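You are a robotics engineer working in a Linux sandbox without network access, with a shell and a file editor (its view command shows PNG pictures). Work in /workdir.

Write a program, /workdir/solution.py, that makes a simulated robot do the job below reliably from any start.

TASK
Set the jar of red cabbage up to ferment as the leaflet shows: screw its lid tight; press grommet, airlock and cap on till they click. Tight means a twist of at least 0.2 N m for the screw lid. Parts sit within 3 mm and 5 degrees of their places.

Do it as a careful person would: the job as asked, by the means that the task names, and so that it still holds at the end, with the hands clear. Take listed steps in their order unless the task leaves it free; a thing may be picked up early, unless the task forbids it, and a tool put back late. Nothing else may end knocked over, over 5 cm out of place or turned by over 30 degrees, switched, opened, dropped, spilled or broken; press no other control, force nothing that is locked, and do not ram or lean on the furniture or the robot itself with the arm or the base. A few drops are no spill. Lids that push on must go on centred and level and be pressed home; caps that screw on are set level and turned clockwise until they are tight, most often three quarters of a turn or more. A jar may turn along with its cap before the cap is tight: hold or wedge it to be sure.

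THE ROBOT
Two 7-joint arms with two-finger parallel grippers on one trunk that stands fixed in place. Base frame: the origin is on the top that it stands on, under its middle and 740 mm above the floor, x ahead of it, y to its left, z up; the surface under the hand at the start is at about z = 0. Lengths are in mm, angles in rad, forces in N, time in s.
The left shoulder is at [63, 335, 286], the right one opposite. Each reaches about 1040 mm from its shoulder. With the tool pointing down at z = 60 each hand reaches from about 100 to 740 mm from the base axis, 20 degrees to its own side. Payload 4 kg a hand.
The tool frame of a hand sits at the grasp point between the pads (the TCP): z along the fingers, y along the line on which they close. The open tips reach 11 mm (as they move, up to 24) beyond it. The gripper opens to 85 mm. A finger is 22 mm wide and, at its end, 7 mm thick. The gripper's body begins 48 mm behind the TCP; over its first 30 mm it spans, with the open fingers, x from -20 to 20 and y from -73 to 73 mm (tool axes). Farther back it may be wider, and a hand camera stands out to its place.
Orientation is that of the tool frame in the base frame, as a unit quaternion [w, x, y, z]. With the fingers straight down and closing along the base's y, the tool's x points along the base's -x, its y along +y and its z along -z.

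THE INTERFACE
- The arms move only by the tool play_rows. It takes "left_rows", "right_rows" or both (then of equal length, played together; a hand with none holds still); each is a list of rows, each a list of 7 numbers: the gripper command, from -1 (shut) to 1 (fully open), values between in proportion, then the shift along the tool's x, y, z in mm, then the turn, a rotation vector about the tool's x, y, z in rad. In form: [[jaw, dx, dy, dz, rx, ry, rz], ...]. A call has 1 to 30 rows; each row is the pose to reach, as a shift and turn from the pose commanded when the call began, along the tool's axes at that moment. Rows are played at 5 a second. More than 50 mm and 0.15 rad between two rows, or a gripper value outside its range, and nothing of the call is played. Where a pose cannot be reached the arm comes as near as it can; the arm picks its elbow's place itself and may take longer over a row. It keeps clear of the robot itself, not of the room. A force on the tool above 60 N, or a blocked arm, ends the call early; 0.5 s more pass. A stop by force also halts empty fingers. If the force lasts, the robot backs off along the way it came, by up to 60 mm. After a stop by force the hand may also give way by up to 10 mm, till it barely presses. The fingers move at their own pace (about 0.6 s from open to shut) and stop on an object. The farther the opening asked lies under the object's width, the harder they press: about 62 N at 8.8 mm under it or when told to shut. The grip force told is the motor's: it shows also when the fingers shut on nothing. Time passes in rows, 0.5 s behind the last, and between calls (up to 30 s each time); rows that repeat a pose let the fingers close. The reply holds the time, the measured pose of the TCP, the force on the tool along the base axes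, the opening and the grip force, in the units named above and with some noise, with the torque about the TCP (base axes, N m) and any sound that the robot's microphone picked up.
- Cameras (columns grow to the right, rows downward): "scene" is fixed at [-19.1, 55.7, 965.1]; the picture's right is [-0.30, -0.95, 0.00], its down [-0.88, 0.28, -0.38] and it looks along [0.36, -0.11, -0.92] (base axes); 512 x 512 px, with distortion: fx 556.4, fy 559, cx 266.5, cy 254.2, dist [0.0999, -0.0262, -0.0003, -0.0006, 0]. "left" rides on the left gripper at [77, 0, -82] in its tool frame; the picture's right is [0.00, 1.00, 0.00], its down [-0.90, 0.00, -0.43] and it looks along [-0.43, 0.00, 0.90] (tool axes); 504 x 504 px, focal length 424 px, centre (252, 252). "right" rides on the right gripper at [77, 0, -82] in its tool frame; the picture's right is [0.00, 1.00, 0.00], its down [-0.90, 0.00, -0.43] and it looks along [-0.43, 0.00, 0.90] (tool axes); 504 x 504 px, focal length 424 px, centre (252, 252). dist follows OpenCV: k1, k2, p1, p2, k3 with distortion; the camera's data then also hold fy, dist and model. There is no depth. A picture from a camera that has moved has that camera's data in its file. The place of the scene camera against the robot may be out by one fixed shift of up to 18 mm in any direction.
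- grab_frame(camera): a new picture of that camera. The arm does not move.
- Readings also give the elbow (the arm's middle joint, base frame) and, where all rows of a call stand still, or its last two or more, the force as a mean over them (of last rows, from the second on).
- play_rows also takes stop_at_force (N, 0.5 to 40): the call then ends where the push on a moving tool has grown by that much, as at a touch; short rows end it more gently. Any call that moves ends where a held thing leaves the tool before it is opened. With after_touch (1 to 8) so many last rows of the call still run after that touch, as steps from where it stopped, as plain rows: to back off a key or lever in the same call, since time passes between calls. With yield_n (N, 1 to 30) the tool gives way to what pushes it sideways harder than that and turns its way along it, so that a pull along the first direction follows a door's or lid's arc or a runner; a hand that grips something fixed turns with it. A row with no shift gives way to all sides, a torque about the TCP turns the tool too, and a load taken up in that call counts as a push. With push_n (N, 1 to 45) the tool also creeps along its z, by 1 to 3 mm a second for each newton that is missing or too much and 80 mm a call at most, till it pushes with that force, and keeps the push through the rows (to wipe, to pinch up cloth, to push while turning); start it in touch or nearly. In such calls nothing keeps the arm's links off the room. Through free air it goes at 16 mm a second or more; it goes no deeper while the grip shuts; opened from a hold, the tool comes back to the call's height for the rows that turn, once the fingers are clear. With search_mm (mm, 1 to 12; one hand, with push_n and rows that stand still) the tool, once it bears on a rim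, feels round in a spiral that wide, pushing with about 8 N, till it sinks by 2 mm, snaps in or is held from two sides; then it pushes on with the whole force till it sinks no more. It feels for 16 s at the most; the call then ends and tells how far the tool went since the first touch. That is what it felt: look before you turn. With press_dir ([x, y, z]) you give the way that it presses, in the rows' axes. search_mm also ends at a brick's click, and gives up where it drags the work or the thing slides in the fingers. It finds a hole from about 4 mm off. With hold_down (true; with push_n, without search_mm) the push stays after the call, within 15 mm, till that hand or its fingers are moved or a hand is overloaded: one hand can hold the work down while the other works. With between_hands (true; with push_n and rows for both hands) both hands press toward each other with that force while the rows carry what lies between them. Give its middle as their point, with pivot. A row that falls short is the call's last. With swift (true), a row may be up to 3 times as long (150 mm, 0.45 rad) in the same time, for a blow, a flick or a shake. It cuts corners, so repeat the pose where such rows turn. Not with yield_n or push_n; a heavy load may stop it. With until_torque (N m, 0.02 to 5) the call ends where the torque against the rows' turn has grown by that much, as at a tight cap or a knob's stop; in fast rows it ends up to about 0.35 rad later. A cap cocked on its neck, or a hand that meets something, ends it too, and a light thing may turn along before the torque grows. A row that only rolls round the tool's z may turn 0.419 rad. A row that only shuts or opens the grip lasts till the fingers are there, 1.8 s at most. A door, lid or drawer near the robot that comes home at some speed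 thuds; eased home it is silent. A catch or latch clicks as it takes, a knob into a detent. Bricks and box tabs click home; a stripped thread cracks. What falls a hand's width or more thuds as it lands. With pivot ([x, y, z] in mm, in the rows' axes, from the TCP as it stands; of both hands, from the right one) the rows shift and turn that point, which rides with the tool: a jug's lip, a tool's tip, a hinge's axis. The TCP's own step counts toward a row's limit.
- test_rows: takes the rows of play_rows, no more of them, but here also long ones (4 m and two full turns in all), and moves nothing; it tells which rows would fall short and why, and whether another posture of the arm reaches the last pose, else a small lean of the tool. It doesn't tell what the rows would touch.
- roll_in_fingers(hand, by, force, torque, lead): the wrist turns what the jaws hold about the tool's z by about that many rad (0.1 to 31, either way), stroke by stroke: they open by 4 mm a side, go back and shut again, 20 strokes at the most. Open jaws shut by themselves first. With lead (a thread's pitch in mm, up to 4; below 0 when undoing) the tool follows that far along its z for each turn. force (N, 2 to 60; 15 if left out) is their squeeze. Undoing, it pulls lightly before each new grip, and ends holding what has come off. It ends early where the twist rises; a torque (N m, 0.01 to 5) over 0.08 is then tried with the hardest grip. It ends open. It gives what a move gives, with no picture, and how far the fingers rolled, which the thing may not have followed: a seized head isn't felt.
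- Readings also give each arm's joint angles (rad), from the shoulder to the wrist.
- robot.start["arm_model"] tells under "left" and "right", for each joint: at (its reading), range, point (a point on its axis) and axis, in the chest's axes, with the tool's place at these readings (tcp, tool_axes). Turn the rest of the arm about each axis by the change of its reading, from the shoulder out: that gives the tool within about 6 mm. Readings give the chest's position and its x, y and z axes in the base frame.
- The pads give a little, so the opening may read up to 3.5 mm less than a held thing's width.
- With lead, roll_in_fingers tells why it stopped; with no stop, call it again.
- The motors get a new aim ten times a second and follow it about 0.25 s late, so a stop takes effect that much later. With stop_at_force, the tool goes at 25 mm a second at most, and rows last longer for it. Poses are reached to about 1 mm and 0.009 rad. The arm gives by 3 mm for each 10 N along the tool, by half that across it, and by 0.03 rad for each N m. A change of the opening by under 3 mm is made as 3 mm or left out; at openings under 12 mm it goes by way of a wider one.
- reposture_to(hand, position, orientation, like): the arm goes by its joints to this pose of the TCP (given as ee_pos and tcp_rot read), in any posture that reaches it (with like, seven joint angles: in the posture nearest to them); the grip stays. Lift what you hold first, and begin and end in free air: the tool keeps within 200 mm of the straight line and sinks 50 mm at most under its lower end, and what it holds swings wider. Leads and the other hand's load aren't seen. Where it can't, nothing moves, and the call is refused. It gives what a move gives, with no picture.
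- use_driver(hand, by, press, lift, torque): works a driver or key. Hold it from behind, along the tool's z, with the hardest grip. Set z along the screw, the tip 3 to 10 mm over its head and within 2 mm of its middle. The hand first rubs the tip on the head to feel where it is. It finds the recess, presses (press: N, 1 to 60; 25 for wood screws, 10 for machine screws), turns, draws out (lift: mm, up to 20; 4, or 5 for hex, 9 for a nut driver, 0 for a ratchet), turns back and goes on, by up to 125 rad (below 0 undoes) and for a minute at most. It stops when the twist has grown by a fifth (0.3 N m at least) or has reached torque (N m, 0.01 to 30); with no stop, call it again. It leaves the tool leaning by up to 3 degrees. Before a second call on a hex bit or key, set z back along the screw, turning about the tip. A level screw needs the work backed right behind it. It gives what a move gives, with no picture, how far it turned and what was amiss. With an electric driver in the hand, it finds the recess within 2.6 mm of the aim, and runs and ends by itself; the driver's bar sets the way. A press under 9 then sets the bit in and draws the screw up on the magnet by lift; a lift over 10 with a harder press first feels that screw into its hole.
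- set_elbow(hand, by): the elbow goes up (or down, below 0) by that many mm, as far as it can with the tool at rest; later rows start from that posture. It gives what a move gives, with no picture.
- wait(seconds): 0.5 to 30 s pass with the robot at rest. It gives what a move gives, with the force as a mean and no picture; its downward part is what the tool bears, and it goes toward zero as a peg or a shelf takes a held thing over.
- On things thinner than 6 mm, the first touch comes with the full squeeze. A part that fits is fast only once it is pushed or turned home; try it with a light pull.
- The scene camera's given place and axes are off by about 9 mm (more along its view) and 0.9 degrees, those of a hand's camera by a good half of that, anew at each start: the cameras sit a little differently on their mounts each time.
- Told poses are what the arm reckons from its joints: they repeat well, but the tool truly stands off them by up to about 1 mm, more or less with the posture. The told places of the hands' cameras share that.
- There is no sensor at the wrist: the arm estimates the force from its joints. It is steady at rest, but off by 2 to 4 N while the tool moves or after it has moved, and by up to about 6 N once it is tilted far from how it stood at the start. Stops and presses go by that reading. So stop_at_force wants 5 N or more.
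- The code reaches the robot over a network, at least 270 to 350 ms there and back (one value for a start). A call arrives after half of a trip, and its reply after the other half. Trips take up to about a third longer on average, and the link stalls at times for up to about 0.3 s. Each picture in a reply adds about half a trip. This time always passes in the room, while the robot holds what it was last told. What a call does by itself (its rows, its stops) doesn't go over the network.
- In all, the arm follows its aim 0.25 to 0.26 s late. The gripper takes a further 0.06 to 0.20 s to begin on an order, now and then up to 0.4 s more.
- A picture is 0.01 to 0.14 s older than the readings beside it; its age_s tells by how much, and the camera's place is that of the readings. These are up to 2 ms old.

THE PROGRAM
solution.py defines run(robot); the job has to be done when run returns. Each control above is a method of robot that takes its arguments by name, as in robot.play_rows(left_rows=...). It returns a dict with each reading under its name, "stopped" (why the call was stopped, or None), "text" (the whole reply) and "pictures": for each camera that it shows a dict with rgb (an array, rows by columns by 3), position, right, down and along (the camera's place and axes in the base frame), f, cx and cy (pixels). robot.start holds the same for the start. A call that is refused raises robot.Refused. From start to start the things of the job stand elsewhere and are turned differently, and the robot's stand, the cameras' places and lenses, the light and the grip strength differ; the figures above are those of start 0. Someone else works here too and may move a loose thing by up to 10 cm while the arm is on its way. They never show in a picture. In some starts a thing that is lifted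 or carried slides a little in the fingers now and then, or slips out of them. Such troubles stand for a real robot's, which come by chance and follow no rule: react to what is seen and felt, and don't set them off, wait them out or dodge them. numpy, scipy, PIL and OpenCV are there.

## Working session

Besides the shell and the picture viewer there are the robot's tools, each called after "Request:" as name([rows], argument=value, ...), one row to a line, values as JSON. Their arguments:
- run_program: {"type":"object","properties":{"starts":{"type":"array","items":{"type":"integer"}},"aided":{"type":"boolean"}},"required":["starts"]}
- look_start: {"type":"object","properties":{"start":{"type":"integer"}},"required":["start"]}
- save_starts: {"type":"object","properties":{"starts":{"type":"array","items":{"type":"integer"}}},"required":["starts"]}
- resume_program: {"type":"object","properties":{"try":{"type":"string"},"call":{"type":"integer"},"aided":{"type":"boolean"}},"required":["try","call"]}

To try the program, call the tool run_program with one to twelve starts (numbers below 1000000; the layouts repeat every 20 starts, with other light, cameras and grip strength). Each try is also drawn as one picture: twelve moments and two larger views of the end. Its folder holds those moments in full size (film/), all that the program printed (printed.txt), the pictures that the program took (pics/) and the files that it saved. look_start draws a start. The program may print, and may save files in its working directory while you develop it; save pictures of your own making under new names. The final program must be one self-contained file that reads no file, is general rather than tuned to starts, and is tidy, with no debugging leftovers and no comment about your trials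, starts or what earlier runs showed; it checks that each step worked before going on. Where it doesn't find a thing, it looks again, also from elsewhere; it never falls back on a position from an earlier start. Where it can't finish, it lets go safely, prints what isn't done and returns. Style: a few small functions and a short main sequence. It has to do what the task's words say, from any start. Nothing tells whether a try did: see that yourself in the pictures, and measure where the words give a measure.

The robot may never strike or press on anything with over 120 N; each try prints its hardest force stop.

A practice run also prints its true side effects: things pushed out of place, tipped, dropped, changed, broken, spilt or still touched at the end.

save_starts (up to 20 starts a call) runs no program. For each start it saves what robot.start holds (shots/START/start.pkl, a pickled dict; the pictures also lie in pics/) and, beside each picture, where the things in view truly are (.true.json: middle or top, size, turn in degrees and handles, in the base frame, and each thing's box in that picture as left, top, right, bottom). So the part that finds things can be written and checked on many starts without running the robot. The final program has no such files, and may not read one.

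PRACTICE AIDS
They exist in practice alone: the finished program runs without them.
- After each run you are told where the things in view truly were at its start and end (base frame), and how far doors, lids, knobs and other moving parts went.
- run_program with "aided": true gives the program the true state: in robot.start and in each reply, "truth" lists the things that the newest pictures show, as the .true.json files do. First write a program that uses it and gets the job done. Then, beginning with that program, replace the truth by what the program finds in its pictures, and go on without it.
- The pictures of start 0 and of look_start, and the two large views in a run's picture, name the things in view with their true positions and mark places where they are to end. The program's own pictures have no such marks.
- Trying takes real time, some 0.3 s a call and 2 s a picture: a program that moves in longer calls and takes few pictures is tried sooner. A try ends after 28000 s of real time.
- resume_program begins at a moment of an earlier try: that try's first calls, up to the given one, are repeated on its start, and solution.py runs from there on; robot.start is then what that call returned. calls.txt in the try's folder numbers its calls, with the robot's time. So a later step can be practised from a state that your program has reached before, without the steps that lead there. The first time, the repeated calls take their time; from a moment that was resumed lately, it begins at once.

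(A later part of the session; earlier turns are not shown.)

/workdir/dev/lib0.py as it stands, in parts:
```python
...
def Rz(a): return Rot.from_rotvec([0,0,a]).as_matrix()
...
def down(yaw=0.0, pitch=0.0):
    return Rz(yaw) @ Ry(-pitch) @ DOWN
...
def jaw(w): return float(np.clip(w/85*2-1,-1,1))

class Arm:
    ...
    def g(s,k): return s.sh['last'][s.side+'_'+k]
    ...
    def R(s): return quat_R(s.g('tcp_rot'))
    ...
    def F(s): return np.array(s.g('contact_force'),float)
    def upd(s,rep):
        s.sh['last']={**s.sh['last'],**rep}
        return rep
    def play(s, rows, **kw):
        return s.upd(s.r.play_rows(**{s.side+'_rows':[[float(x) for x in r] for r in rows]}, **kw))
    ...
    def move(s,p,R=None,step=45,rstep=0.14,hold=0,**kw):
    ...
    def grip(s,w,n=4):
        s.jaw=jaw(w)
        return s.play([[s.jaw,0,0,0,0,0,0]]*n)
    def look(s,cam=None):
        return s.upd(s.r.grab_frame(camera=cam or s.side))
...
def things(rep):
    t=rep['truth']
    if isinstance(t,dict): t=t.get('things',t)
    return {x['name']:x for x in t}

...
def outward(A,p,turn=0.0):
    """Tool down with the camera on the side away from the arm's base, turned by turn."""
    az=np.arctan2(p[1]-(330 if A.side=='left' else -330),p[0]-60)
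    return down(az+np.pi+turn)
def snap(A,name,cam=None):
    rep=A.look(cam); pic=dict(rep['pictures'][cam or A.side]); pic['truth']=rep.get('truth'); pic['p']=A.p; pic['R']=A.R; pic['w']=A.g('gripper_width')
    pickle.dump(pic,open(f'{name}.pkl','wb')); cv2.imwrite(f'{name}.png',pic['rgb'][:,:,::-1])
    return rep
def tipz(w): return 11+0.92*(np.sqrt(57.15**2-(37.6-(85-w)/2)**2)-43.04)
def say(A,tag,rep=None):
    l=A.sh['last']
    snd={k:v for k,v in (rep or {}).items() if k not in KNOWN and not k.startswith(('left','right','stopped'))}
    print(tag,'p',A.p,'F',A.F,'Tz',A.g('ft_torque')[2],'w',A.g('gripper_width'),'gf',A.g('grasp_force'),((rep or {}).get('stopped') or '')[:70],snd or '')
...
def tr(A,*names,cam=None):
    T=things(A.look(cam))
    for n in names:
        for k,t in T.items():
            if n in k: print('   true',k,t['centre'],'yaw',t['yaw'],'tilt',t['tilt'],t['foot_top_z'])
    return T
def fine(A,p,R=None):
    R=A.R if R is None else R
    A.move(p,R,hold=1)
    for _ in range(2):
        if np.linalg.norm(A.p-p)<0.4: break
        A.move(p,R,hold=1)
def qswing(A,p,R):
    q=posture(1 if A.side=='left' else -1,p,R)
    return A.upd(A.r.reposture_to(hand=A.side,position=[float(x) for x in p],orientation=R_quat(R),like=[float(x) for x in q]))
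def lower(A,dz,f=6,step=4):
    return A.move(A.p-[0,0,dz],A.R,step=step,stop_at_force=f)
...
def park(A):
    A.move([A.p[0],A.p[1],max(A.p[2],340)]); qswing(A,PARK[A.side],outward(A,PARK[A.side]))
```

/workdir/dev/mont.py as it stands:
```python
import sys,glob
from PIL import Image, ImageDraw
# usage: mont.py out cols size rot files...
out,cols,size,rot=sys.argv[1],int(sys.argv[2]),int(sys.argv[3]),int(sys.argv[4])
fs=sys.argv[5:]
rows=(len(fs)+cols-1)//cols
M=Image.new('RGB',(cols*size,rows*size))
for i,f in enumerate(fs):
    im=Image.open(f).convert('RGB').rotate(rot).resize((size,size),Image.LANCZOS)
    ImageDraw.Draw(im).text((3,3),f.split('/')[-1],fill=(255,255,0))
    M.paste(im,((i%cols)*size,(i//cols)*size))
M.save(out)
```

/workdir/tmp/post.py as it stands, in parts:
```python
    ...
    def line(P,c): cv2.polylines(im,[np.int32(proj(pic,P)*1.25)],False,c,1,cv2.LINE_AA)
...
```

Request:
resume_program(try="runs/010_start0", call=115, aided=true)

```text
start 0: the program ran to its end; ended at 246 s after 33 calls; force stops 0; side effects: none; picture: runs/011_start0/film.png
truly, at the start (base frame, mm): jar of red cabbage middle [268.0, -102.0, 70.0], turned -90.0 degrees; press grid middle [478.0, -232.0, 16.0], turned 173.0 degrees; stoneware weight middle [384.0, -371.0, 13.0], turned 63.0 degrees; sealing ring middle [186.0, 112.0, 19.0], turned -90.0 degrees; float middle [430.0, -145.0, 17.0], turned -90.0 degrees; screw lid middle [301.0, -233.0, 22.0], turned -8.0 degrees; grommet middle [296.0, 86.0, 36.0], turned -90.0 degrees; airlock cup middle [321.0, 183.0, 18.0], turned 48.0 degrees; airlock cap middle [156.0, -37.0, 8.0], turned 179.0 degrees; leaflet middle [454.0, 94.0, 133.0], turned -90.0 degrees; new burr middle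 [220.0, -460.0, 41.0], turned -90.0 degrees; coffee mill middle [255.0, -590.0, 103.0], turned -90.0 degrees; leaflet middle [721.0, 80.0, 133.0], turned 90.0 degrees; drying rest middle [231.0, 113.0, 17.0], turned -90.0 degrees
truly, at the end (base frame, mm): jar of red cabbage middle [268.0, -102.0, 70.0], turned -90.0 degrees; press grid middle [269.0, -102.0, 121.0], turned 173.0 degrees; stoneware weight middle [268.0, -102.0, 122.0], turned 62.0 degrees; sealing ring middle [267.0, -103.0, 137.0], turned -91.0 degrees; float middle [430.0, -145.0, 17.0], turned -90.0 degrees; screw lid middle [268.0, -102.0, 142.0], turned -137.0 degrees; grommet middle [296.0, 86.0, 36.0], turned -90.0 degrees; airlock cup middle [321.0, 183.0, 18.0], turned 48.0 degrees; airlock cap middle [156.0, -37.0, 8.0], turned 179.0 degrees; leaflet middle [454.0, 94.0, 133.0], turned -90.0 degrees; drying rest middle [231.0, 113.0, 17.0], turned -90.0 degrees; new burr middle [220.0, -460.0, 41.0], turned -90.0 degrees
back [-0.127, 0.902, -1.686, 2.112, 0.932, 1.333, 0.058] p [ 267.3 -102.3  171.1] F [-0.8  0.1  1.3] Tz 0.02 w 51.9 gf 0.1  
grip p [ 267.5 -102.4  171.2] F [-0.8 -0.1  1.4] Tz 0.02 w 39.9 gf 53.9  
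turn q7=-0.40 p [ 267.4 -102.5  170.8] F [-1.5 -1.7  7.6] Tz 0.04 w 39.9 gf 54.1  
     [([268.0, -102.0, 144.0], 46.0, 0), ([268.0, -102.0, 70.0], -90.0, 0)]
turn q7=-0.83 p [ 267.1 -102.4  170.2] F [-1.6 -1.9  8. ] Tz 0.07 w 39.9 gf 53.8  
     [([268.0, -102.0, 144.0], 12.0, 0), ([268.0, -102.0, 70.0], -90.0, 0)]
turn q7=-1.24 p [ 267.  -102.3  169.8] F [-3.7 -2.   7.5] Tz 0.04 w 39.9 gf 53.7  
     [([268.0, -102.0, 144.0], -23.0, 0), ([268.0, -102.0, 70.0], -90.0, 0)]
turn q7=-1.68 p [ 267.  -102.   169.5] F [-5.1 -1.2  9.4] Tz -0.09 w 39.9 gf 54.0  
     [([268.0, -102.0, 143.0], -57.0, 0), ([268.0, -102.0, 70.0], -90.0, 0)]
turn q7=-2.15 p [ 267.2 -101.9  169.1] F [-3.6 -0.2  7.7] Tz 0.03 w 39.9 gf 54.0  
     [([268.0, -102.0, 143.0], -91.0, 0), ([268.0, -102.0, 70.0], -90.0, 0)]
turn q7=-2.67 p [ 267.5 -102.   168.7] F [-2.  -1.   7.1] Tz -0.08 w 39.9 gf 53.8  
     [([268.0, -102.0, 143.0], -126.0, 0), ([268.0, -102.0, 70.0], -90.0, 0)]
more q7=-2.702 p [ 267.5 -102.   168.7] F [-2.5 -0.7  7.4] Tz -0.11 w 39.9 gf 53.5  
     [([268.0, -102.0, 142.0], -128.0, 0), ([268.0, -102.0, 70.0], -90.0, 0)]
more q7=-2.737 p [ 267.5 -102.   168.6] F [-2.  -1.1  8. ] Tz 0.0 w 39.9 gf 54.2  
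     [([268.0, -102.0, 142.0], -130.0, 0), ([268.0, -102.0, 70.0], -90.0, 0)]
more q7=-2.777 p [ 267.5 -102.   168.6] F [-2.  -1.6  7.9] Tz 0.05 w 39.9 gf 53.3  
     [([268.0, -102.0, 142.0], -133.0, 0), ([268.0, -102.0, 70.0], -90.0, 0)]
more q7=-2.808 p [ 267.6 -102.   168.6] F [-2.5 -1.2  7.7] Tz 0.07 w 39.9 gf 53.8  
     [([268.0, -102.0, 142.0], -135.0, 0), ([268.0, -102.0, 70.0], -90.0, 0)]
more q7=-2.845 p [ 267.6 -102.   168.5] F [-2.6 -0.9  8. ] Tz 0.06 w 39.9 gf 54.1  
     [([268.0, -102.0, 142.0], -137.0, 0), ([268.0, -102.0, 70.0], -90.0, 0)]
open p [ 267.6 -102.   168.5] F [-1.6  0.2  2.1] Tz 0.03 w 52.5 gf 0.0  
   true screw lid [268.0, -102.0, 142.0] yaw -137.0 tilt 0 [120.0, 164.0]
   true jar of red cabbage [268.0, -102.0, 70.0] yaw -90.0 tilt 0 [0.0, 140.0]
```

```bash
cd /workdir && tail -6 runs/011_start0/calls.txt; cat > dev/e7.py <<'E'
def run(robot):
    sh={'last':dict(robot.start)}
    L=Arm(robot,'left',sh); R=Arm(robot,'right',sh)
    def st():
        T=things(R.look()); print('    ',[(T[n]['centre'],T[n]['yaw'],T[n]['tilt']) for n in ('screw lid','jar of red cabbage')])
    R.jaw=jaw(52)
    p=np.array([268,-102,171.])
    qswing(R,p+[0,0,50],outward(R,p,0)); fine(R,p)
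    for i in range(3):
        rep=R.upd(robot.roll_in_fingers(hand='right',by=6,force=30,torque=0.4,lead=4))
        say(R,'roll %s t=%.1f'%(R.g('joint angles'),rep['clock']),rep); st()
        print([l for l in rep['text'].split('\n') if not l.startswith(('left_','right_','chest'))])
    R.move(R.p+[0,0,50]); R.grip(85); snap(R,'r3'); tr(R,'lid','jar')
E
cat dev/lib0.py dev/e7.py > solution.py
```

```text
143 238.7 s grab_frame
144 241.2 s play_rows
145 242.5 s play_rows
146 244.6 s play_rows
147 244.9 s grab_frame
148 245.5 s grab_frame
```

Request:
resume_program(try="runs/011_start0", call=145, aided=true)

```text
start 0: the program ran to its end; ended at 354 s after 14 calls; force stops 0; side effects: none; picture: runs/012_start0/film.png
truly, at the start (base frame, mm): jar of red cabbage middle [268.0, -102.0, 70.0], turned -90.0 degrees; press grid middle [478.0, -232.0, 16.0], turned 173.0 degrees; stoneware weight middle [384.0, -371.0, 13.0], turned 63.0 degrees; sealing ring middle [186.0, 112.0, 19.0], turned -90.0 degrees; float middle [430.0, -145.0, 17.0], turned -90.0 degrees; screw lid middle [301.0, -233.0, 22.0], turned -8.0 degrees; grommet middle [296.0, 86.0, 36.0], turned -90.0 degrees; airlock cup middle [321.0, 183.0, 18.0], turned 48.0 degrees; airlock cap middle [156.0, -37.0, 8.0], turned 179.0 degrees; leaflet middle [454.0, 94.0, 133.0], turned -90.0 degrees; new burr middle [220.0, -460.0, 41.0], turned -90.0 degrees; coffee mill middle [255.0, -590.0, 103.0], turned -90.0 degrees; leaflet middle [721.0, 80.0, 133.0], turned 90.0 degrees; drying rest middle [231.0, 113.0, 17.0], turned -90.0 degrees
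truly, at the end (base frame, mm): jar of red cabbage middle [282.0, -99.0, 70.0], turned -66.0 degrees; stoneware weight middle [282.0, -98.0, 122.0], turned 86.0 degrees; float middle [430.0, -145.0, 17.0], turned -90.0 degrees; screw lid middle [282.0, -99.0, 142.0], turned -124.0 degrees; grommet middle [296.0, 86.0, 36.0], turned -90.0 degrees; airlock cup middle [321.0, 183.0, 18.0], turned 48.0 degrees; airlock cap middle [156.0, -37.0, 8.0], turned 179.0 degrees; leaflet middle [454.0, 94.0, 133.0], turned -90.0 degrees; drying rest middle [231.0, 113.0, 17.0], turned -90.0 degrees; new burr middle [220.0, -460.0, 41.0], turned -90.0 degrees
roll [0.836, 0.199, 0.012, 2.136, -0.007, 0.812, -0.517] t=269.2 p [ 267.7 -102.   170.6] F [-1.1  0.5  0.6] Tz -0.06 w 58.5 gf 0.1 the twist at the wrist rose to the torque asked for {'fingers rolled': 0.175, 'strokes': 2}
     [([268.0, -102.0, 142.0], -169.0, 0), ([268.0, -102.0, 70.0], -112.0, 0)]
['clock: 269.2', 'fingers rolled: 0.175', 'strokes: 2', 'stopped: the twist at the wrist rose to the torque asked for']
roll [1.873, 0.724, 1.669, 2.159, -0.794, 1.211, -2.557] t=306.6 p [272.6 -99.2 169.2] F [-1.5 -1.7  0.3] Tz 0.01 w 58.5 gf 0.2  {'fingers rolled': 6.004, 'strokes': 4}
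     [([273.0, -99.0, 142.0], -141.0, 0), ([273.0, -99.0, 70.0], -84.0, 0)]
['clock: 306.6', 'fingers rolled: 6.004', 'strokes: 4']
roll [1.587, 0.325, 1.007, 2.124, -0.377, 0.883, -2.798] t=348.1 p [282.7 -96.  169.7] F [-0.9  0.7  0.8] Tz -0.12 w 57.6 gf 0.0  {'fingers rolled': 6.004, 'strokes': 3}
     [([282.0, -99.0, 142.0], -124.0, 0), ([282.0, -99.0, 70.0], -66.0, 0)]
['clock: 348.1', 'fingers rolled: 6.004', 'strokes: 3']
   true screw lid [282.0, -99.0, 142.0] yaw -124.0 tilt 0 [120.0, 164.0]
   true jar of red cabbage [282.0, -99.0, 70.0] yaw -66.0 tilt 0 [0.0, 140.0]
```

```bash
cd /workdir
cat > dev/e7.py <<'E'
def run(robot):
    sh={'last':dict(robot.start)}
    L=Arm(robot,'left',sh); R=Arm(robot,'right',sh)
    def st():
        T=things(R.look()); return [(T[n]['centre'],T[n]['yaw']) for n in ('screw lid','jar of red cabbage')]
    R.jaw=jaw(52)
    p=np.array([268,-102,170.])
    qswing(R,p+[0,0,50],outward(R,p,1.0)); fine(R,p)
    R.grip(28)
    R.play([[R.jaw,0,0,0,0,0,-0.1*k] for k in (1,2,3,4,4)])
    rep=R.play([[R.jaw,0,0,0,0,0,0]]*8,push_n=35); say(R,'push',rep); print(st())
    for i in range(22):
        rep=R.play([[R.jaw,0,0,0,0,0,a] for a in ((0.05,0.1,0.15,0.2,0.2,0.2) if i<2 else (0.025,0.05,0.05,0.05))],push_n=35)
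        print('q7=%.3f'%R.g('joint angles')[6],R.p[2],R.F,R.g('ft_torque')[2],st() if i%2 else '',rep['stopped'] or '',[l for l in rep['text'].split('\n') if not l.startswith(('left_','right','chest','clock'))])
    R.grip(60); R.move(R.p+[0,0,50]); R.grip(85); snap(R,'r3'); tr(R,'lid','jar')
E
cat dev/lib0.py dev/e7.py > solution.py
```

```text
(no output)
```

Request:
resume_program(try="runs/011_start0", call=145, aided=true)

```text
start 0: the program ran to its end; ended at 317 s after 46 calls; force stops 0; side effects: none; picture: runs/013_start0/film.png
truly, at the start (base frame, mm): jar of red cabbage middle [268.0, -102.0, 70.0], turned -90.0 degrees; press grid middle [478.0, -232.0, 16.0], turned 173.0 degrees; stoneware weight middle [384.0, -371.0, 13.0], turned 63.0 degrees; sealing ring middle [186.0, 112.0, 19.0], turned -90.0 degrees; float middle [430.0, -145.0, 17.0], turned -90.0 degrees; screw lid middle [301.0, -233.0, 22.0], turned -8.0 degrees; grommet middle [296.0, 86.0, 36.0], turned -90.0 degrees; airlock cup middle [321.0, 183.0, 18.0], turned 48.0 degrees; airlock cap middle [156.0, -37.0, 8.0], turned 179.0 degrees; leaflet middle [454.0, 94.0, 133.0], turned -90.0 degrees; new burr middle [220.0, -460.0, 41.0], turned -90.0 degrees; coffee mill middle [255.0, -590.0, 103.0], turned -90.0 degrees; leaflet middle [721.0, 80.0, 133.0], turned 90.0 degrees; drying rest middle [231.0, 113.0, 17.0], turned -90.0 degrees
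truly, at the end (base frame, mm): jar of red cabbage middle [271.0, -97.0, 70.0], turned -112.0 degrees; stoneware weight middle [271.0, -96.0, 122.0], turned 39.0 degrees; float middle [430.0, -145.0, 17.0], turned -90.0 degrees; screw lid middle [271.0, -97.0, 142.0], turned -173.0 degrees; grommet middle [296.0, 86.0, 36.0], turned -90.0 degrees; airlock cup middle [321.0, 183.0, 18.0], turned 48.0 degrees; airlock cap middle [156.0, -37.0, 8.0], turned 179.0 degrees; drying rest middle [231.0, 113.0, 17.0], turned -90.0 degrees; leaflet middle [454.0, 94.0, 133.0], turned -90.0 degrees; new burr middle [220.0, -460.0, 41.0], turned -90.0 degrees
push p [ 267.1 -101.8  169.6] F [-7.2 -6.8 35.5] Tz 0.07 w 39.9 gf 61.8  
[([268.0, -102.0, 143.0], -114.0), ([268.0, -102.0, 70.0], -90.0)]
q7=1.164 168.8 [-6.7 -7.  35.3] -0.01   []
q7=0.977 168.3 [-6.8 -7.1 34.9] 0.02 [([268.0, -102.0, 142.0], -137.0), ([268.0, -102.0, 70.0], -90.0)]  []
q7=0.929 168.2 [-6.7 -7.  34.7] 0.08   []
q7=0.887 167.9 [-6.9 -6.5 34.8] 0.08 [([268.0, -102.0, 142.0], -143.0), ([268.0, -102.0, 70.0], -90.0)]  []
q7=0.848 167.4 [-7.3 -6.8 34.1] 0.22   []
q7=0.817 167.0 [-6.4 -7.4 34.8] 0.61 [([268.0, -102.0, 142.0], -146.0), ([268.0, -102.0, 70.0], -90.0)]  []
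q7=0.784 166.9 [-6.6 -8.3 36.8] 1.01   []
q7=0.733 166.7 [-8.  -6.4 36.4] 0.89 [([268.0, -101.0, 142.0], -150.0), ([268.0, -101.0, 70.0], -91.0)]  []
q7=0.677 166.6 [-8.1 -3.4 35.4] 0.81   []
q7=0.646 166.6 [-7.6 -4.3 35.3] 1.18 [([268.0, -100.0, 142.0], -152.0), ([268.0, -100.0, 70.0], -93.0)]  []
q7=0.597 166.7 [-6.9 -2.8 35. ] 1.11   []
q7=0.548 166.7 [-7.2 -2.9 35.3] 1.0 [([268.0, -99.0, 142.0], -154.0), ([268.0, -99.0, 70.0], -95.0)]  []
q7=0.490 166.5 [-8.2 -3.6 35.7] 0.81   []
q7=0.450 166.5 [-7.5 -3.1 35.6] 0.99 [([268.0, -99.0, 142.0], -154.0), ([268.0, -99.0, 70.0], -95.0)]  []
q7=0.412 166.5 [-7.4 -2.6 35.6] 1.26   []
q7=0.346 166.7 [-5.3 -0.3 34.8] 0.43 [([270.0, -97.0, 142.0], -158.0), ([270.0, -97.0, 70.0], -98.0)]  []
q7=0.300 166.7 [-3.9  0.  34. ] 0.74   []
q7=0.274 166.7 [-2.2 -1.9 33.8] 1.51 [([271.0, -97.0, 142.0], -161.0), ([271.0, -97.0, 70.0], -102.0)]  []
q7=0.223 166.7 [-5.1 -1.4 36.6] 1.27   []
q7=0.182 166.8 [-2.6 -3.3 36.3] 1.57 [([271.0, -97.0, 142.0], -166.0), ([271.0, -97.0, 70.0], -106.0)]  []
q7=0.136 166.8 [-2.4 -3.4 34. ] 1.46   []
q7=0.072 166.7 [-3.9 -2.  36.1] 1.05 [([271.0, -97.0, 142.0], -173.0), ([271.0, -97.0, 70.0], -112.0)]  []
move right [269.3 -97.9 216.8] err [ 1.2  3.8 14.2] None
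   true screw lid [271.0, -97.0, 142.0] yaw -173.0 tilt 0 [120.0, 164.0]
   true jar of red cabbage [271.0, -97.0, 70.0] yaw -112.0 tilt 0 [0.0, 140.0]
```

```bash
cd /workdir
cat >> dev/lib0.py <<'E'
def extra(rep): return [l for l in rep['text'].split('\n') if not l.startswith(('left','right','chest','clock'))]
E
cat > dev/e8.py <<'E'
def run(robot):
    sh={'last':dict(robot.start)}
    L=Arm(robot,'left',sh); R=Arm(robot,'right',sh)
    J=np.array([271,-96.6,70.]); g=np.array([296,86,36.5+tipz(24)])
    park(R)
    qswing(L,[g[0],g[1],320],down(0.3)); L.jaw=jaw(42)
    L.move(g+[0,0,50]);fine(L,g)
    rep=L.grip(20); say(L,'grip',rep)
    L.move([g[0],g[1],230]); snap(L,'r0'); tr(L,'grom')
    p=np.array([J[0],J[1],g[2]+150])
    L.move(p+[0,0,20]); fine(L,p); snap(L,'r1'); tr(L,'grom')
    rep=lower(L,25,6,2); say(L,'down',rep); snap(L,'r2'); tr(L,'grom')
    for i in range(8):
        rep=L.play([[L.jaw,0,0,a,0,0,0] for a in (1,2,2,2)]); say(L,'push',rep); print(extra(rep))
        if L.F[2]>42: break
    tr(L,'grom')
    L.play([[L.jaw,0,0,-L.F[2]*0.3,0,0,0]]*2); say(L,'relieved')
    L.grip(40); L.move(L.p+[0,0,50]); L.grip(85); snap(L,'r3'); tr(L,'grom','lid')
E
cat dev/lib0.py dev/e8.py > solution.py; tail -1 runs/013_start0/calls.txt
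```

```text
191 316.3 s grab_frame
```

Request:
resume_program(try="runs/013_start0", call=191, aided=true)

```text
start 0: the program ran to its end; ended at 378 s after 35 calls; force stops 0; side effects: none; picture: runs/014_start0/film.png
truly, at the start (base frame, mm): jar of red cabbage middle [268.0, -102.0, 70.0], turned -90.0 degrees; press grid middle [478.0, -232.0, 16.0], turned 173.0 degrees; stoneware weight middle [384.0, -371.0, 13.0], turned 63.0 degrees; sealing ring middle [186.0, 112.0, 19.0], turned -90.0 degrees; float middle [430.0, -145.0, 17.0], turned -90.0 degrees; screw lid middle [301.0, -233.0, 22.0], turned -8.0 degrees; grommet middle [296.0, 86.0, 36.0], turned -90.0 degrees; airlock cup middle [321.0, 183.0, 18.0], turned 48.0 degrees; airlock cap middle [156.0, -37.0, 8.0], turned 179.0 degrees; leaflet middle [454.0, 94.0, 133.0], turned -90.0 degrees; new burr middle [220.0, -460.0, 41.0], turned -90.0 degrees; coffee mill middle [255.0, -590.0, 103.0], turned -90.0 degrees; leaflet middle [721.0, 80.0, 133.0], turned 90.0 degrees; drying rest middle [231.0, 113.0, 17.0], turned -90.0 degrees
truly, at the end (base frame, mm): jar of red cabbage middle [271.0, -97.0, 70.0], turned -112.0 degrees; float middle [430.0, -145.0, 17.0], turned -90.0 degrees; screw lid middle [271.0, -97.0, 142.0], turned -173.0 degrees; grommet middle [271.0, -97.0, 168.0], turned -91.0 degrees; airlock cup middle [321.0, 183.0, 18.0], turned 48.0 degrees; airlock cap middle [156.0, -37.0, 8.0], turned 179.0 degrees; knurled nut middle [255.0, -590.0, 205.0], turned -90.0 degrees; copper hopper middle [255.0, -590.0, 144.0], turned -90.0 degrees; leaflet middle [454.0, 94.0, 133.0], turned -90.0 degrees; drying rest middle [231.0, 113.0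, 17.0], turned -90.0 degrees; coffee mill middle [255.0, -590.0, 103.0], turned -90.0 degrees; new burr middle [220.0, -460.0, 41.0], turned -90.0 degrees; scrap tray middle [240.0, -755.0, 14.0], turned -90.0 degrees; leaflet middle [529.0, -740.0, 133.0], turned -90.0 degrees
grip p [295.5  86.1  59.5] F [1.  1.1 0.1] Tz 0.31 w 21.3 gf 5.9 stopped in row 4 (left hand): the held thing left the tool; the comman 
   true grommet [296.0, 86.0, 207.0] yaw -91.0 tilt 0 [198.0, 216.0]
   true grommet [271.0, -97.0, 187.0] yaw -91.0 tilt 0 [178.0, 196.0]
down p [270.8 -96.4 190.8] F [1.1 1.4 1.4] Tz 0.07 w 24.9 gf 23.4 stopped in row 13 (left hand): the force on the tool changed by as muc 
   true grommet [271.0, -97.0, 168.0] yaw -91.0 tilt 0 [159.0, 177.0]
push p [271.  -96.8 190.7] F [1.1 1.8 4.2] Tz 0.08 w 24.9 gf 23.9  
[]
push p [271.1 -97.2 190.7] F [0.3 3.2 7.9] Tz 0.07 w 24.9 gf 23.8  
[]
push p [271.1 -97.1 190.7] F [-0.3  2.9 11.2] Tz 0.07 w 24.9 gf 23.3  
[]
push p [271.1 -97.1 190.6] F [-1.   3.9 14.8] Tz 0.07 w 24.9 gf 23.7  
[]
push p [271.1 -97.2 190.2] F [-1.4  4.8 17.9] Tz 0.07 w 24.9 gf 23.9  
[]
push p [271.2 -97.1 189.2] F [-1.9  5.3 19.7] Tz 0.06 w 24.9 gf 29.1  
[]
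push p [271.3 -97.1 188.7] F [-2.1  5.6 21.5] Tz 0.07 w 24.9 gf 29.0  
[]
push p [271.3 -97.4 188.2] F [-2.2  6.4 24.2] Tz 0.07 w 24.9 gf 28.6  
[]
   true grommet [271.0, -98.0, 167.0] yaw -91.0 tilt 1 [158.0, 176.0]
relieved p [271.3 -97.2 188.3] F [-0.5  2.7 11.6] Tz 0.08 w 24.9 gf 28.8  
move left [271.4 -97.  238.4] err [ 0.3 -0.6  5.4] None
   true grommet [271.0, -97.0, 168.0] yaw -91.0 tilt 0 [159.0, 177.0]
   true screw lid [271.0, -97.0, 142.0] yaw -173.0 tilt 0 [120.0, 164.0]
```

```bash
cd /workdir && cat > dev/e8.py <<'E'
def run(robot):
    sh={'last':dict(robot.start)}
    L=Arm(robot,'left',sh); R=Arm(robot,'right',sh)
    J=np.array([271,-97,70.])
    L.grip(4); fine(L,np.array([J[0],J[1],177+24+6]))
    rep=lower(L,12,6,2); say(L,'down',rep)
    for f in (15,22,28,34,40,45):
        rep=L.play([[L.jaw,0,0,0,0,0,0]]*8,push_n=f); say(L,'push',rep); print(extra(rep))
    rep=L.play([[L.jaw,0,0,-a,0,0,0] for a in (8,16,24,40,60)]); say(L,'up',rep)
    L.grip(85); snap(L,'r3'); tr(L,'grom','lid')
E
cat dev/lib0.py dev/e8.py > solution.py; tail -1 runs/014_start0/calls.txt
```

```text
226 377.5 s grab_frame
```

Request:
resume_program(try="runs/014_start0", call=226, aided=true)

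```text
start 0: the program ran to its end; ended at 406 s after 14 calls; force stops 0; side effects: none; picture: runs/015_start0/film.png
truly, at the start (base frame, mm): jar of red cabbage middle [268.0, -102.0, 70.0], turned -90.0 degrees; press grid middle [478.0, -232.0, 16.0], turned 173.0 degrees; stoneware weight middle [384.0, -371.0, 13.0], turned 63.0 degrees; sealing ring middle [186.0, 112.0, 19.0], turned -90.0 degrees; float middle [430.0, -145.0, 17.0], turned -90.0 degrees; screw lid middle [301.0, -233.0, 22.0], turned -8.0 degrees; grommet middle [296.0, 86.0, 36.0], turned -90.0 degrees; airlock cup middle [321.0, 183.0, 18.0], turned 48.0 degrees; airlock cap middle [156.0, -37.0, 8.0], turned 179.0 degrees; leaflet middle [454.0, 94.0, 133.0], turned -90.0 degrees; new burr middle [220.0, -460.0, 41.0], turned -90.0 degrees; coffee mill middle [255.0, -590.0, 103.0], turned -90.0 degrees; leaflet middle [721.0, 80.0, 133.0], turned 90.0 degrees; drying rest middle [231.0, 113.0, 17.0], turned -90.0 degrees
truly, at the end (base frame, mm): jar of red cabbage middle [271.0, -97.0, 70.0], turned -112.0 degrees; float middle [430.0, -145.0, 17.0], turned -90.0 degrees; screw lid middle [271.0, -97.0, 142.0], turned -173.0 degrees; grommet middle [271.0, -97.0, 166.0], turned -96.0 degrees; airlock cup middle [321.0, 183.0, 18.0], turned 48.0 degrees; airlock cap middle [156.0, -37.0, 8.0], turned 179.0 degrees; knurled nut middle [255.0, -590.0, 205.0], turned -90.0 degrees; copper hopper middle [255.0, -590.0, 144.0], turned -90.0 degrees; leaflet middle [454.0, 94.0, 133.0], turned -90.0 degrees; drying rest middle [231.0, 113.0, 17.0], turned -90.0 degrees; coffee mill middle [255.0, -590.0, 103.0], turned -90.0 degrees; new burr middle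 [220.0, -460.0, 41.0], turned -90.0 degrees; scrap tray middle [240.0, -755.0, 14.0], turned -90.0 degrees; leaflet middle [529.0, -740.0, 133.0], turned -90.0 degrees
down p [271.1 -96.9 200.4] F [ 0.5 -0.5 -0.4] Tz 0.18 w 0.0 gf 6.7 stopped in row 7 (left hand): the force on the tool changed by as much 
push p [270.9 -96.2 200.2] F [-2.2  4.6 14.6] Tz 0.11 w 0.0 gf 7.3  
[]
push p [271.  -96.4 200.1] F [-3.7  7.3 22.4] Tz 0.11 w 0.0 gf 7.8  
[]
push p [270.8 -95.9 199.1] F [-4.5  9.3 27.7] Tz 0.13 w 0.0 gf 7.0  {'heard': 'snap'}
['heard: snap']
push p [270.9 -96.3 199.1] F [-5.4 11.4 35.3] Tz 0.14 w 0.0 gf 6.9  
[]
push p [270.7 -96.8 198.9] F [-5.9 12.6 38.9] Tz 0.14 w 0.0 gf 7.0  
[]
push p [270.8 -97.  198.9] F [-6.7 14.1 44.2] Tz 0.13 w 0.0 gf 7.1  
[]
up p [271.7 -96.8 233.1] F [-0.2  1.1 -2.1] Tz -0.05 w 3.3 gf 0.1 stopped in row 5 (left hand): the held thing left the tool; the comman 
   true grommet [271.0, -97.0, 166.0] yaw -96.0 tilt 0 [157.0, 175.0]
   true screw lid [271.0, -97.0, 142.0] yaw -173.0 tilt 0 [120.0, 164.0]
```

```bash
cd /workdir/runs && python3 ../dev/mont.py ../tmp/m.png 5 400 180 010_start0/r1.png 014_start0/r0.png 014_start0/r1.png 014_start0/r3.png 015_start0/r3.png; tail -1 015_start0/calls.txt
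```

```text
240 405.4 s grab_frame
```

View /workdir/tmp/m.png

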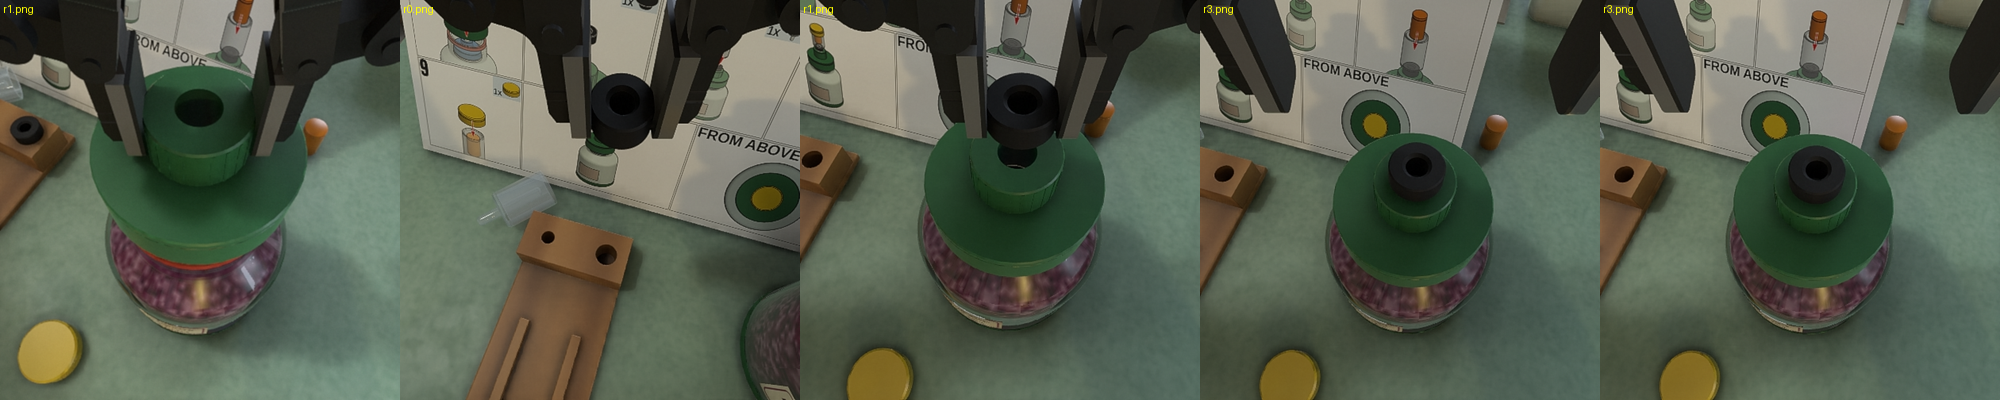

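```bash
cd /workdir
cat > tmp/rect.py <<'E'
import pickle,numpy as np,cv2
out=[]
for i in (6,7,8,3):
    pic=pickle.load(open(f'runs/005_start0/left_{i}.pkl','rb'))
    m,_=pickle.load(open('runs/005_start0/left_cal.pkl','rb'))
    from scipy.spatial.transform import Rotation as Rot
    A=np.array([pic['right'],pic['down'],pic['along']]).T; c=pic['position']+A@m[:3]; A=A@Rot.from_rotvec(m[3:]).as_matrix()
    g=np.arange(-50,50,0.25); X,Y=np.meshgrid(321-g,183-g,indexing='ij')
    q=(np.dstack([X,Y,18+0*X])-c)@A
    im=cv2.remap(pic['rgb'][:,:,::-1],np.float32(q[...,0]/q[...,2]*424+252),np.float32(q[...,1]/q[...,2]*424+252),cv2.INTER_CUBIC)
    a=np.radians(-50); d=np.array([np.cos(a),np.sin(a)])
    cv2.line(im,tuple(np.int32(200-d[::-1]*35.5*4)),tuple(np.int32(200+d[::-1]*35.5*4)),(0,0,255))
    out.append(im)
cv2.imwrite('tmp/m.png',np.hstack(out))
E
python3 tmp/rect.py
```

```text
(no output)
```

View /workdir/tmp/m.png

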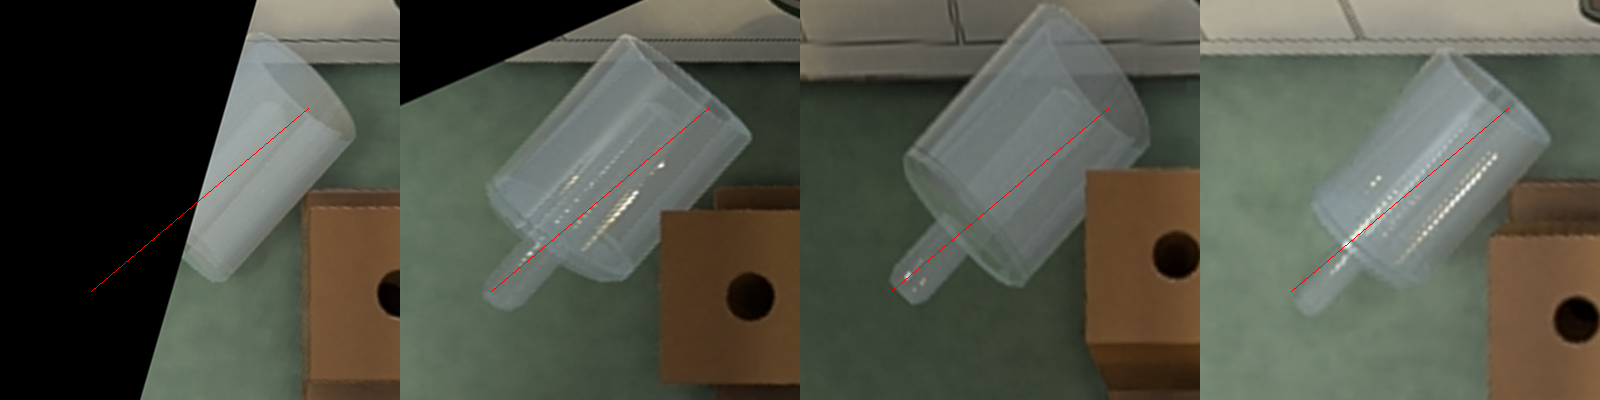

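```bash
cd /workdir && cat >> dev/lib0.py <<'E'
def press(A,top=48,name=''):
    F0=A.F.copy()
    for i in range(16):
        F=A.F-F0
        d=np.array([0.25*F[0],0.25*F[1],-2.2]); d=A.R.T@d
        rep=A.play([[A.jaw,*(d*k),0,0,0] for k in (0.5,1,1)])
        print(name,A.p,(A.F-F0).round(1),rep.get('heard',''))
        if rep.get('heard') or A.F[2]-F0[2]>top: break
    A.play([[A.jaw,*(A.R.T@[0,0,a]),0,0,0] for a in (8,16,24,40,60)])
E
cat > dev/e9.py <<'E'
def run(robot):
    sh={'last':dict(robot.start)}
    L=Arm(robot,'left',sh); R=Arm(robot,'right',sh)
    J=np.array([271,-97,70.]); a=np.radians(-42); d=np.array([np.cos(a),np.sin(a),0])
    g=np.array([321,183,30.7])-3*d
    Rg=down(a+np.pi)
    L.move(L.p+[0,0,80]); qswing(L,[g[0],g[1],320],Rg); L.jaw=jaw(43)
    L.move(g+[0,0,60]); snap(L,'c0'); fine(L,g+[0,0,35]); rep=lower(L,35,6,4); say(L,'down',rep); snap(L,'c1')
    rep=L.grip(31); say(L,'grip',rep)
    L.move(g+[0,0,60]); snap(L,'c2'); tr(L,'cup')
    L.move([g[0]-30,g[1],300])
    Rp=down(-np.pi/2-0.2,np.pi/2)@Rz(np.pi); print(Rp.round(2))
    p=np.array([J[0],J[1],188.5])-12.7*Rp[:,2]
    qswing(L,p+[0,0,90],Rp); print(L.g('joint angles')); snap(L,'c3'); 
    fine(L,p+[0,0,28],Rp); snap(L,'c4'); tr(L,'cup')
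    rep=lower(L,34,6,2); say(L,'down',rep); snap(L,'c5'); tr(L,'cup')
    L.grip(60); L.move(L.p-60*Rp[:,2]); snap(L,'c6'); tr(L,'cup'); L.move(L.p+[0,0,100])
    qswing(L,[J[0],J[1],310],down(0.3)); snap(L,'c7')
    L.grip(22); fine(L,np.array([J[0],J[1],229+24+6]))
    rep=lower(L,14,6,2); say(L,'down',rep); press(L); L.grip(85); snap(L,'c8'); tr(L,'cup','grom','jar')
E
cat dev/lib0.py dev/e9.py > solution.py
```

```text
(no output)
```

Request:
resume_program(try="runs/015_start0", call=240, aided=true)

```text
start 0: the program ran to its end; ended at 496 s after 56 calls; force stops 0; side effects: none; picture: runs/016_start0/film.png
truly, at the start (base frame, mm): jar of red cabbage middle [268.0, -102.0, 70.0], turned -90.0 degrees; press grid middle [478.0, -232.0, 16.0], turned 173.0 degrees; stoneware weight middle [384.0, -371.0, 13.0], turned 63.0 degrees; sealing ring middle [186.0, 112.0, 19.0], turned -90.0 degrees; float middle [430.0, -145.0, 17.0], turned -90.0 degrees; screw lid middle [301.0, -233.0, 22.0], turned -8.0 degrees; grommet middle [296.0, 86.0, 36.0], turned -90.0 degrees; airlock cup middle [321.0, 183.0, 18.0], turned 48.0 degrees; airlock cap middle [156.0, -37.0, 8.0], turned 179.0 degrees; leaflet middle [454.0, 94.0, 133.0], turned -90.0 degrees; new burr middle [220.0, -460.0, 41.0], turned -90.0 degrees; coffee mill middle [255.0, -590.0, 103.0], turned -90.0 degrees; leaflet middle [721.0, 80.0, 133.0], turned 90.0 degrees; drying rest middle [231.0, 113.0, 17.0], turned -90.0 degrees
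truly, at the end (base frame, mm): jar of red cabbage middle [271.0, -97.0, 70.0], turned -112.0 degrees; float middle [430.0, -145.0, 17.0], turned -90.0 degrees; screw lid middle [271.0, -97.0, 142.0], turned -173.0 degrees; grommet middle [271.0, -97.0, 166.0], turned -96.0 degrees; airlock cup middle [321.0, 183.0, 18.0], turned 48.0 degrees; airlock cap middle [156.0, -37.0, 8.0], turned 179.0 degrees; knurled nut middle [255.0, -590.0, 205.0], turned -90.0 degrees; copper hopper middle [255.0, -590.0, 144.0], turned -90.0 degrees; leaflet middle [454.0, 94.0, 133.0], turned -90.0 degrees; coffee mill middle [255.0, -590.0, 103.0], turned -90.0 degrees; drying rest middle [231.0, 113.0, 17.0], turned -90.0 degrees; new burr middle [220.0, -460.0, 41.0], turned -90.0 degrees; scrap tray middle [240.0, -755.0, 14.0], turned -90.0 degrees; leaflet middle [529.0, -740.0, 133.0], turned -90.0 degrees
down p [319.3 185.3  55.9] F [-0.5  1.7  1.9] Tz 0.18 w 43.5 gf 0.2 stopped in row 4 (left hand): the force on the tool changed by as much 
grip p [319.2 185.4  56. ] F [-0.5  1.7  1. ] Tz 0.16 w 31.5 gf 0.1  
   true airlock cup [321.0, 183.0, 18.0] yaw 48.0 tilt 90 [-3.0, 39.0]
[[ 0.   -0.98 -0.2 ]
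 [-0.    0.2  -0.98]
 [ 1.    0.   -0.  ]]
[0.674, 0.785, 0.394, 2.372, -1.772, 1.838, 3.061]
move left [273.5 -84.6 216.5] err [ -1.1   0.8 -42.3] None
move left [273.5 -84.6 216.5] err [ -2.3   1.  -39.1] None
move left [273.5 -84.6 216.5] err [ -2.    1.9 -36.1] None
   true airlock cup [321.0, 183.0, 18.0] yaw 48.0 tilt 90 [-3.0, 39.0]
down p [277.3 -88.3 246. ] F [-3.9  4.   2.6] Tz 0.97 w 31.5 gf 0.1  
   true airlock cup [321.0, 183.0, 18.0] yaw 48.0 tilt 90 [-3.0, 39.0]
move left [289.2 -29.5 246.2] err [ 9.7 49.5 -1.6] None
   true airlock cup [321.0, 183.0, 18.0] yaw 48.0 tilt 90 [-3.0, 39.0]
down p [271.  -97.9 244.8] F [1.7 0.5 0.8] Tz 0.08 w 22.5 gf 0.1  
 [270.9 -97.9 242.4] [-0.6  0.1 -0.6] 
 [271.4 -96.9 240. ] [ 0.   0.2 -0.3] 
 [271.2 -97.2 238.1] [ 0.1  0.2 -0.1] 
 [271.4 -97.3 235.7] [ 0.7 -0.3  0.5] 
 [271.4 -97.3 233.8] [-0.1  0.   0.7] 
 [271.4 -97.4 232. ] [0.3 0.4 0.1] 
 [271.4 -97.6 229.7] [ 0.3  1.1 -0.4] 
 [272.1 -96.9 227.6] [ 0.2  0.7 -0.5] 
 [272.  -97.1 224.9] [0.1 0.8 0.2] 
 [271.7 -96.8 222.3] [ 0.7  0.1 -0.2] 
 [271.6 -96.6 220. ] [ 1.3 -0.1 -0.6] 
 [271.7 -97.  218. ] [ 1.2 -0.4 -0.8] 
 [272.9 -96.9 216.1] [ 1.4  0.  -1. ] 
 [273.  -97.  213.6] [ 0.4 -1.2 -0.8] 
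 [272.7 -97.1 211.9] [-0.3 -0.7 -0.3] 
 [273.1 -97.2 209.5] [-0.3 -1.1 -0.3] 
   true airlock cup [321.0, 183.0, 18.0] yaw 48.0 tilt 90 [-3.0, 39.0]
   true grommet [271.0, -97.0, 166.0] yaw -96.0 tilt 0 [157.0, 175.0]
   true jar of red cabbage [271.0, -97.0, 70.0] yaw -112.0 tilt 0 [0.0, 140.0]
```

```bash
cd /workdir/runs/016_start0 && python3 ../../dev/mont.py ../../tmp/m.png 4 480 0 c[1-8].png; tail -1 calls.txt
```

```text
296 495.2 s grab_frame
```

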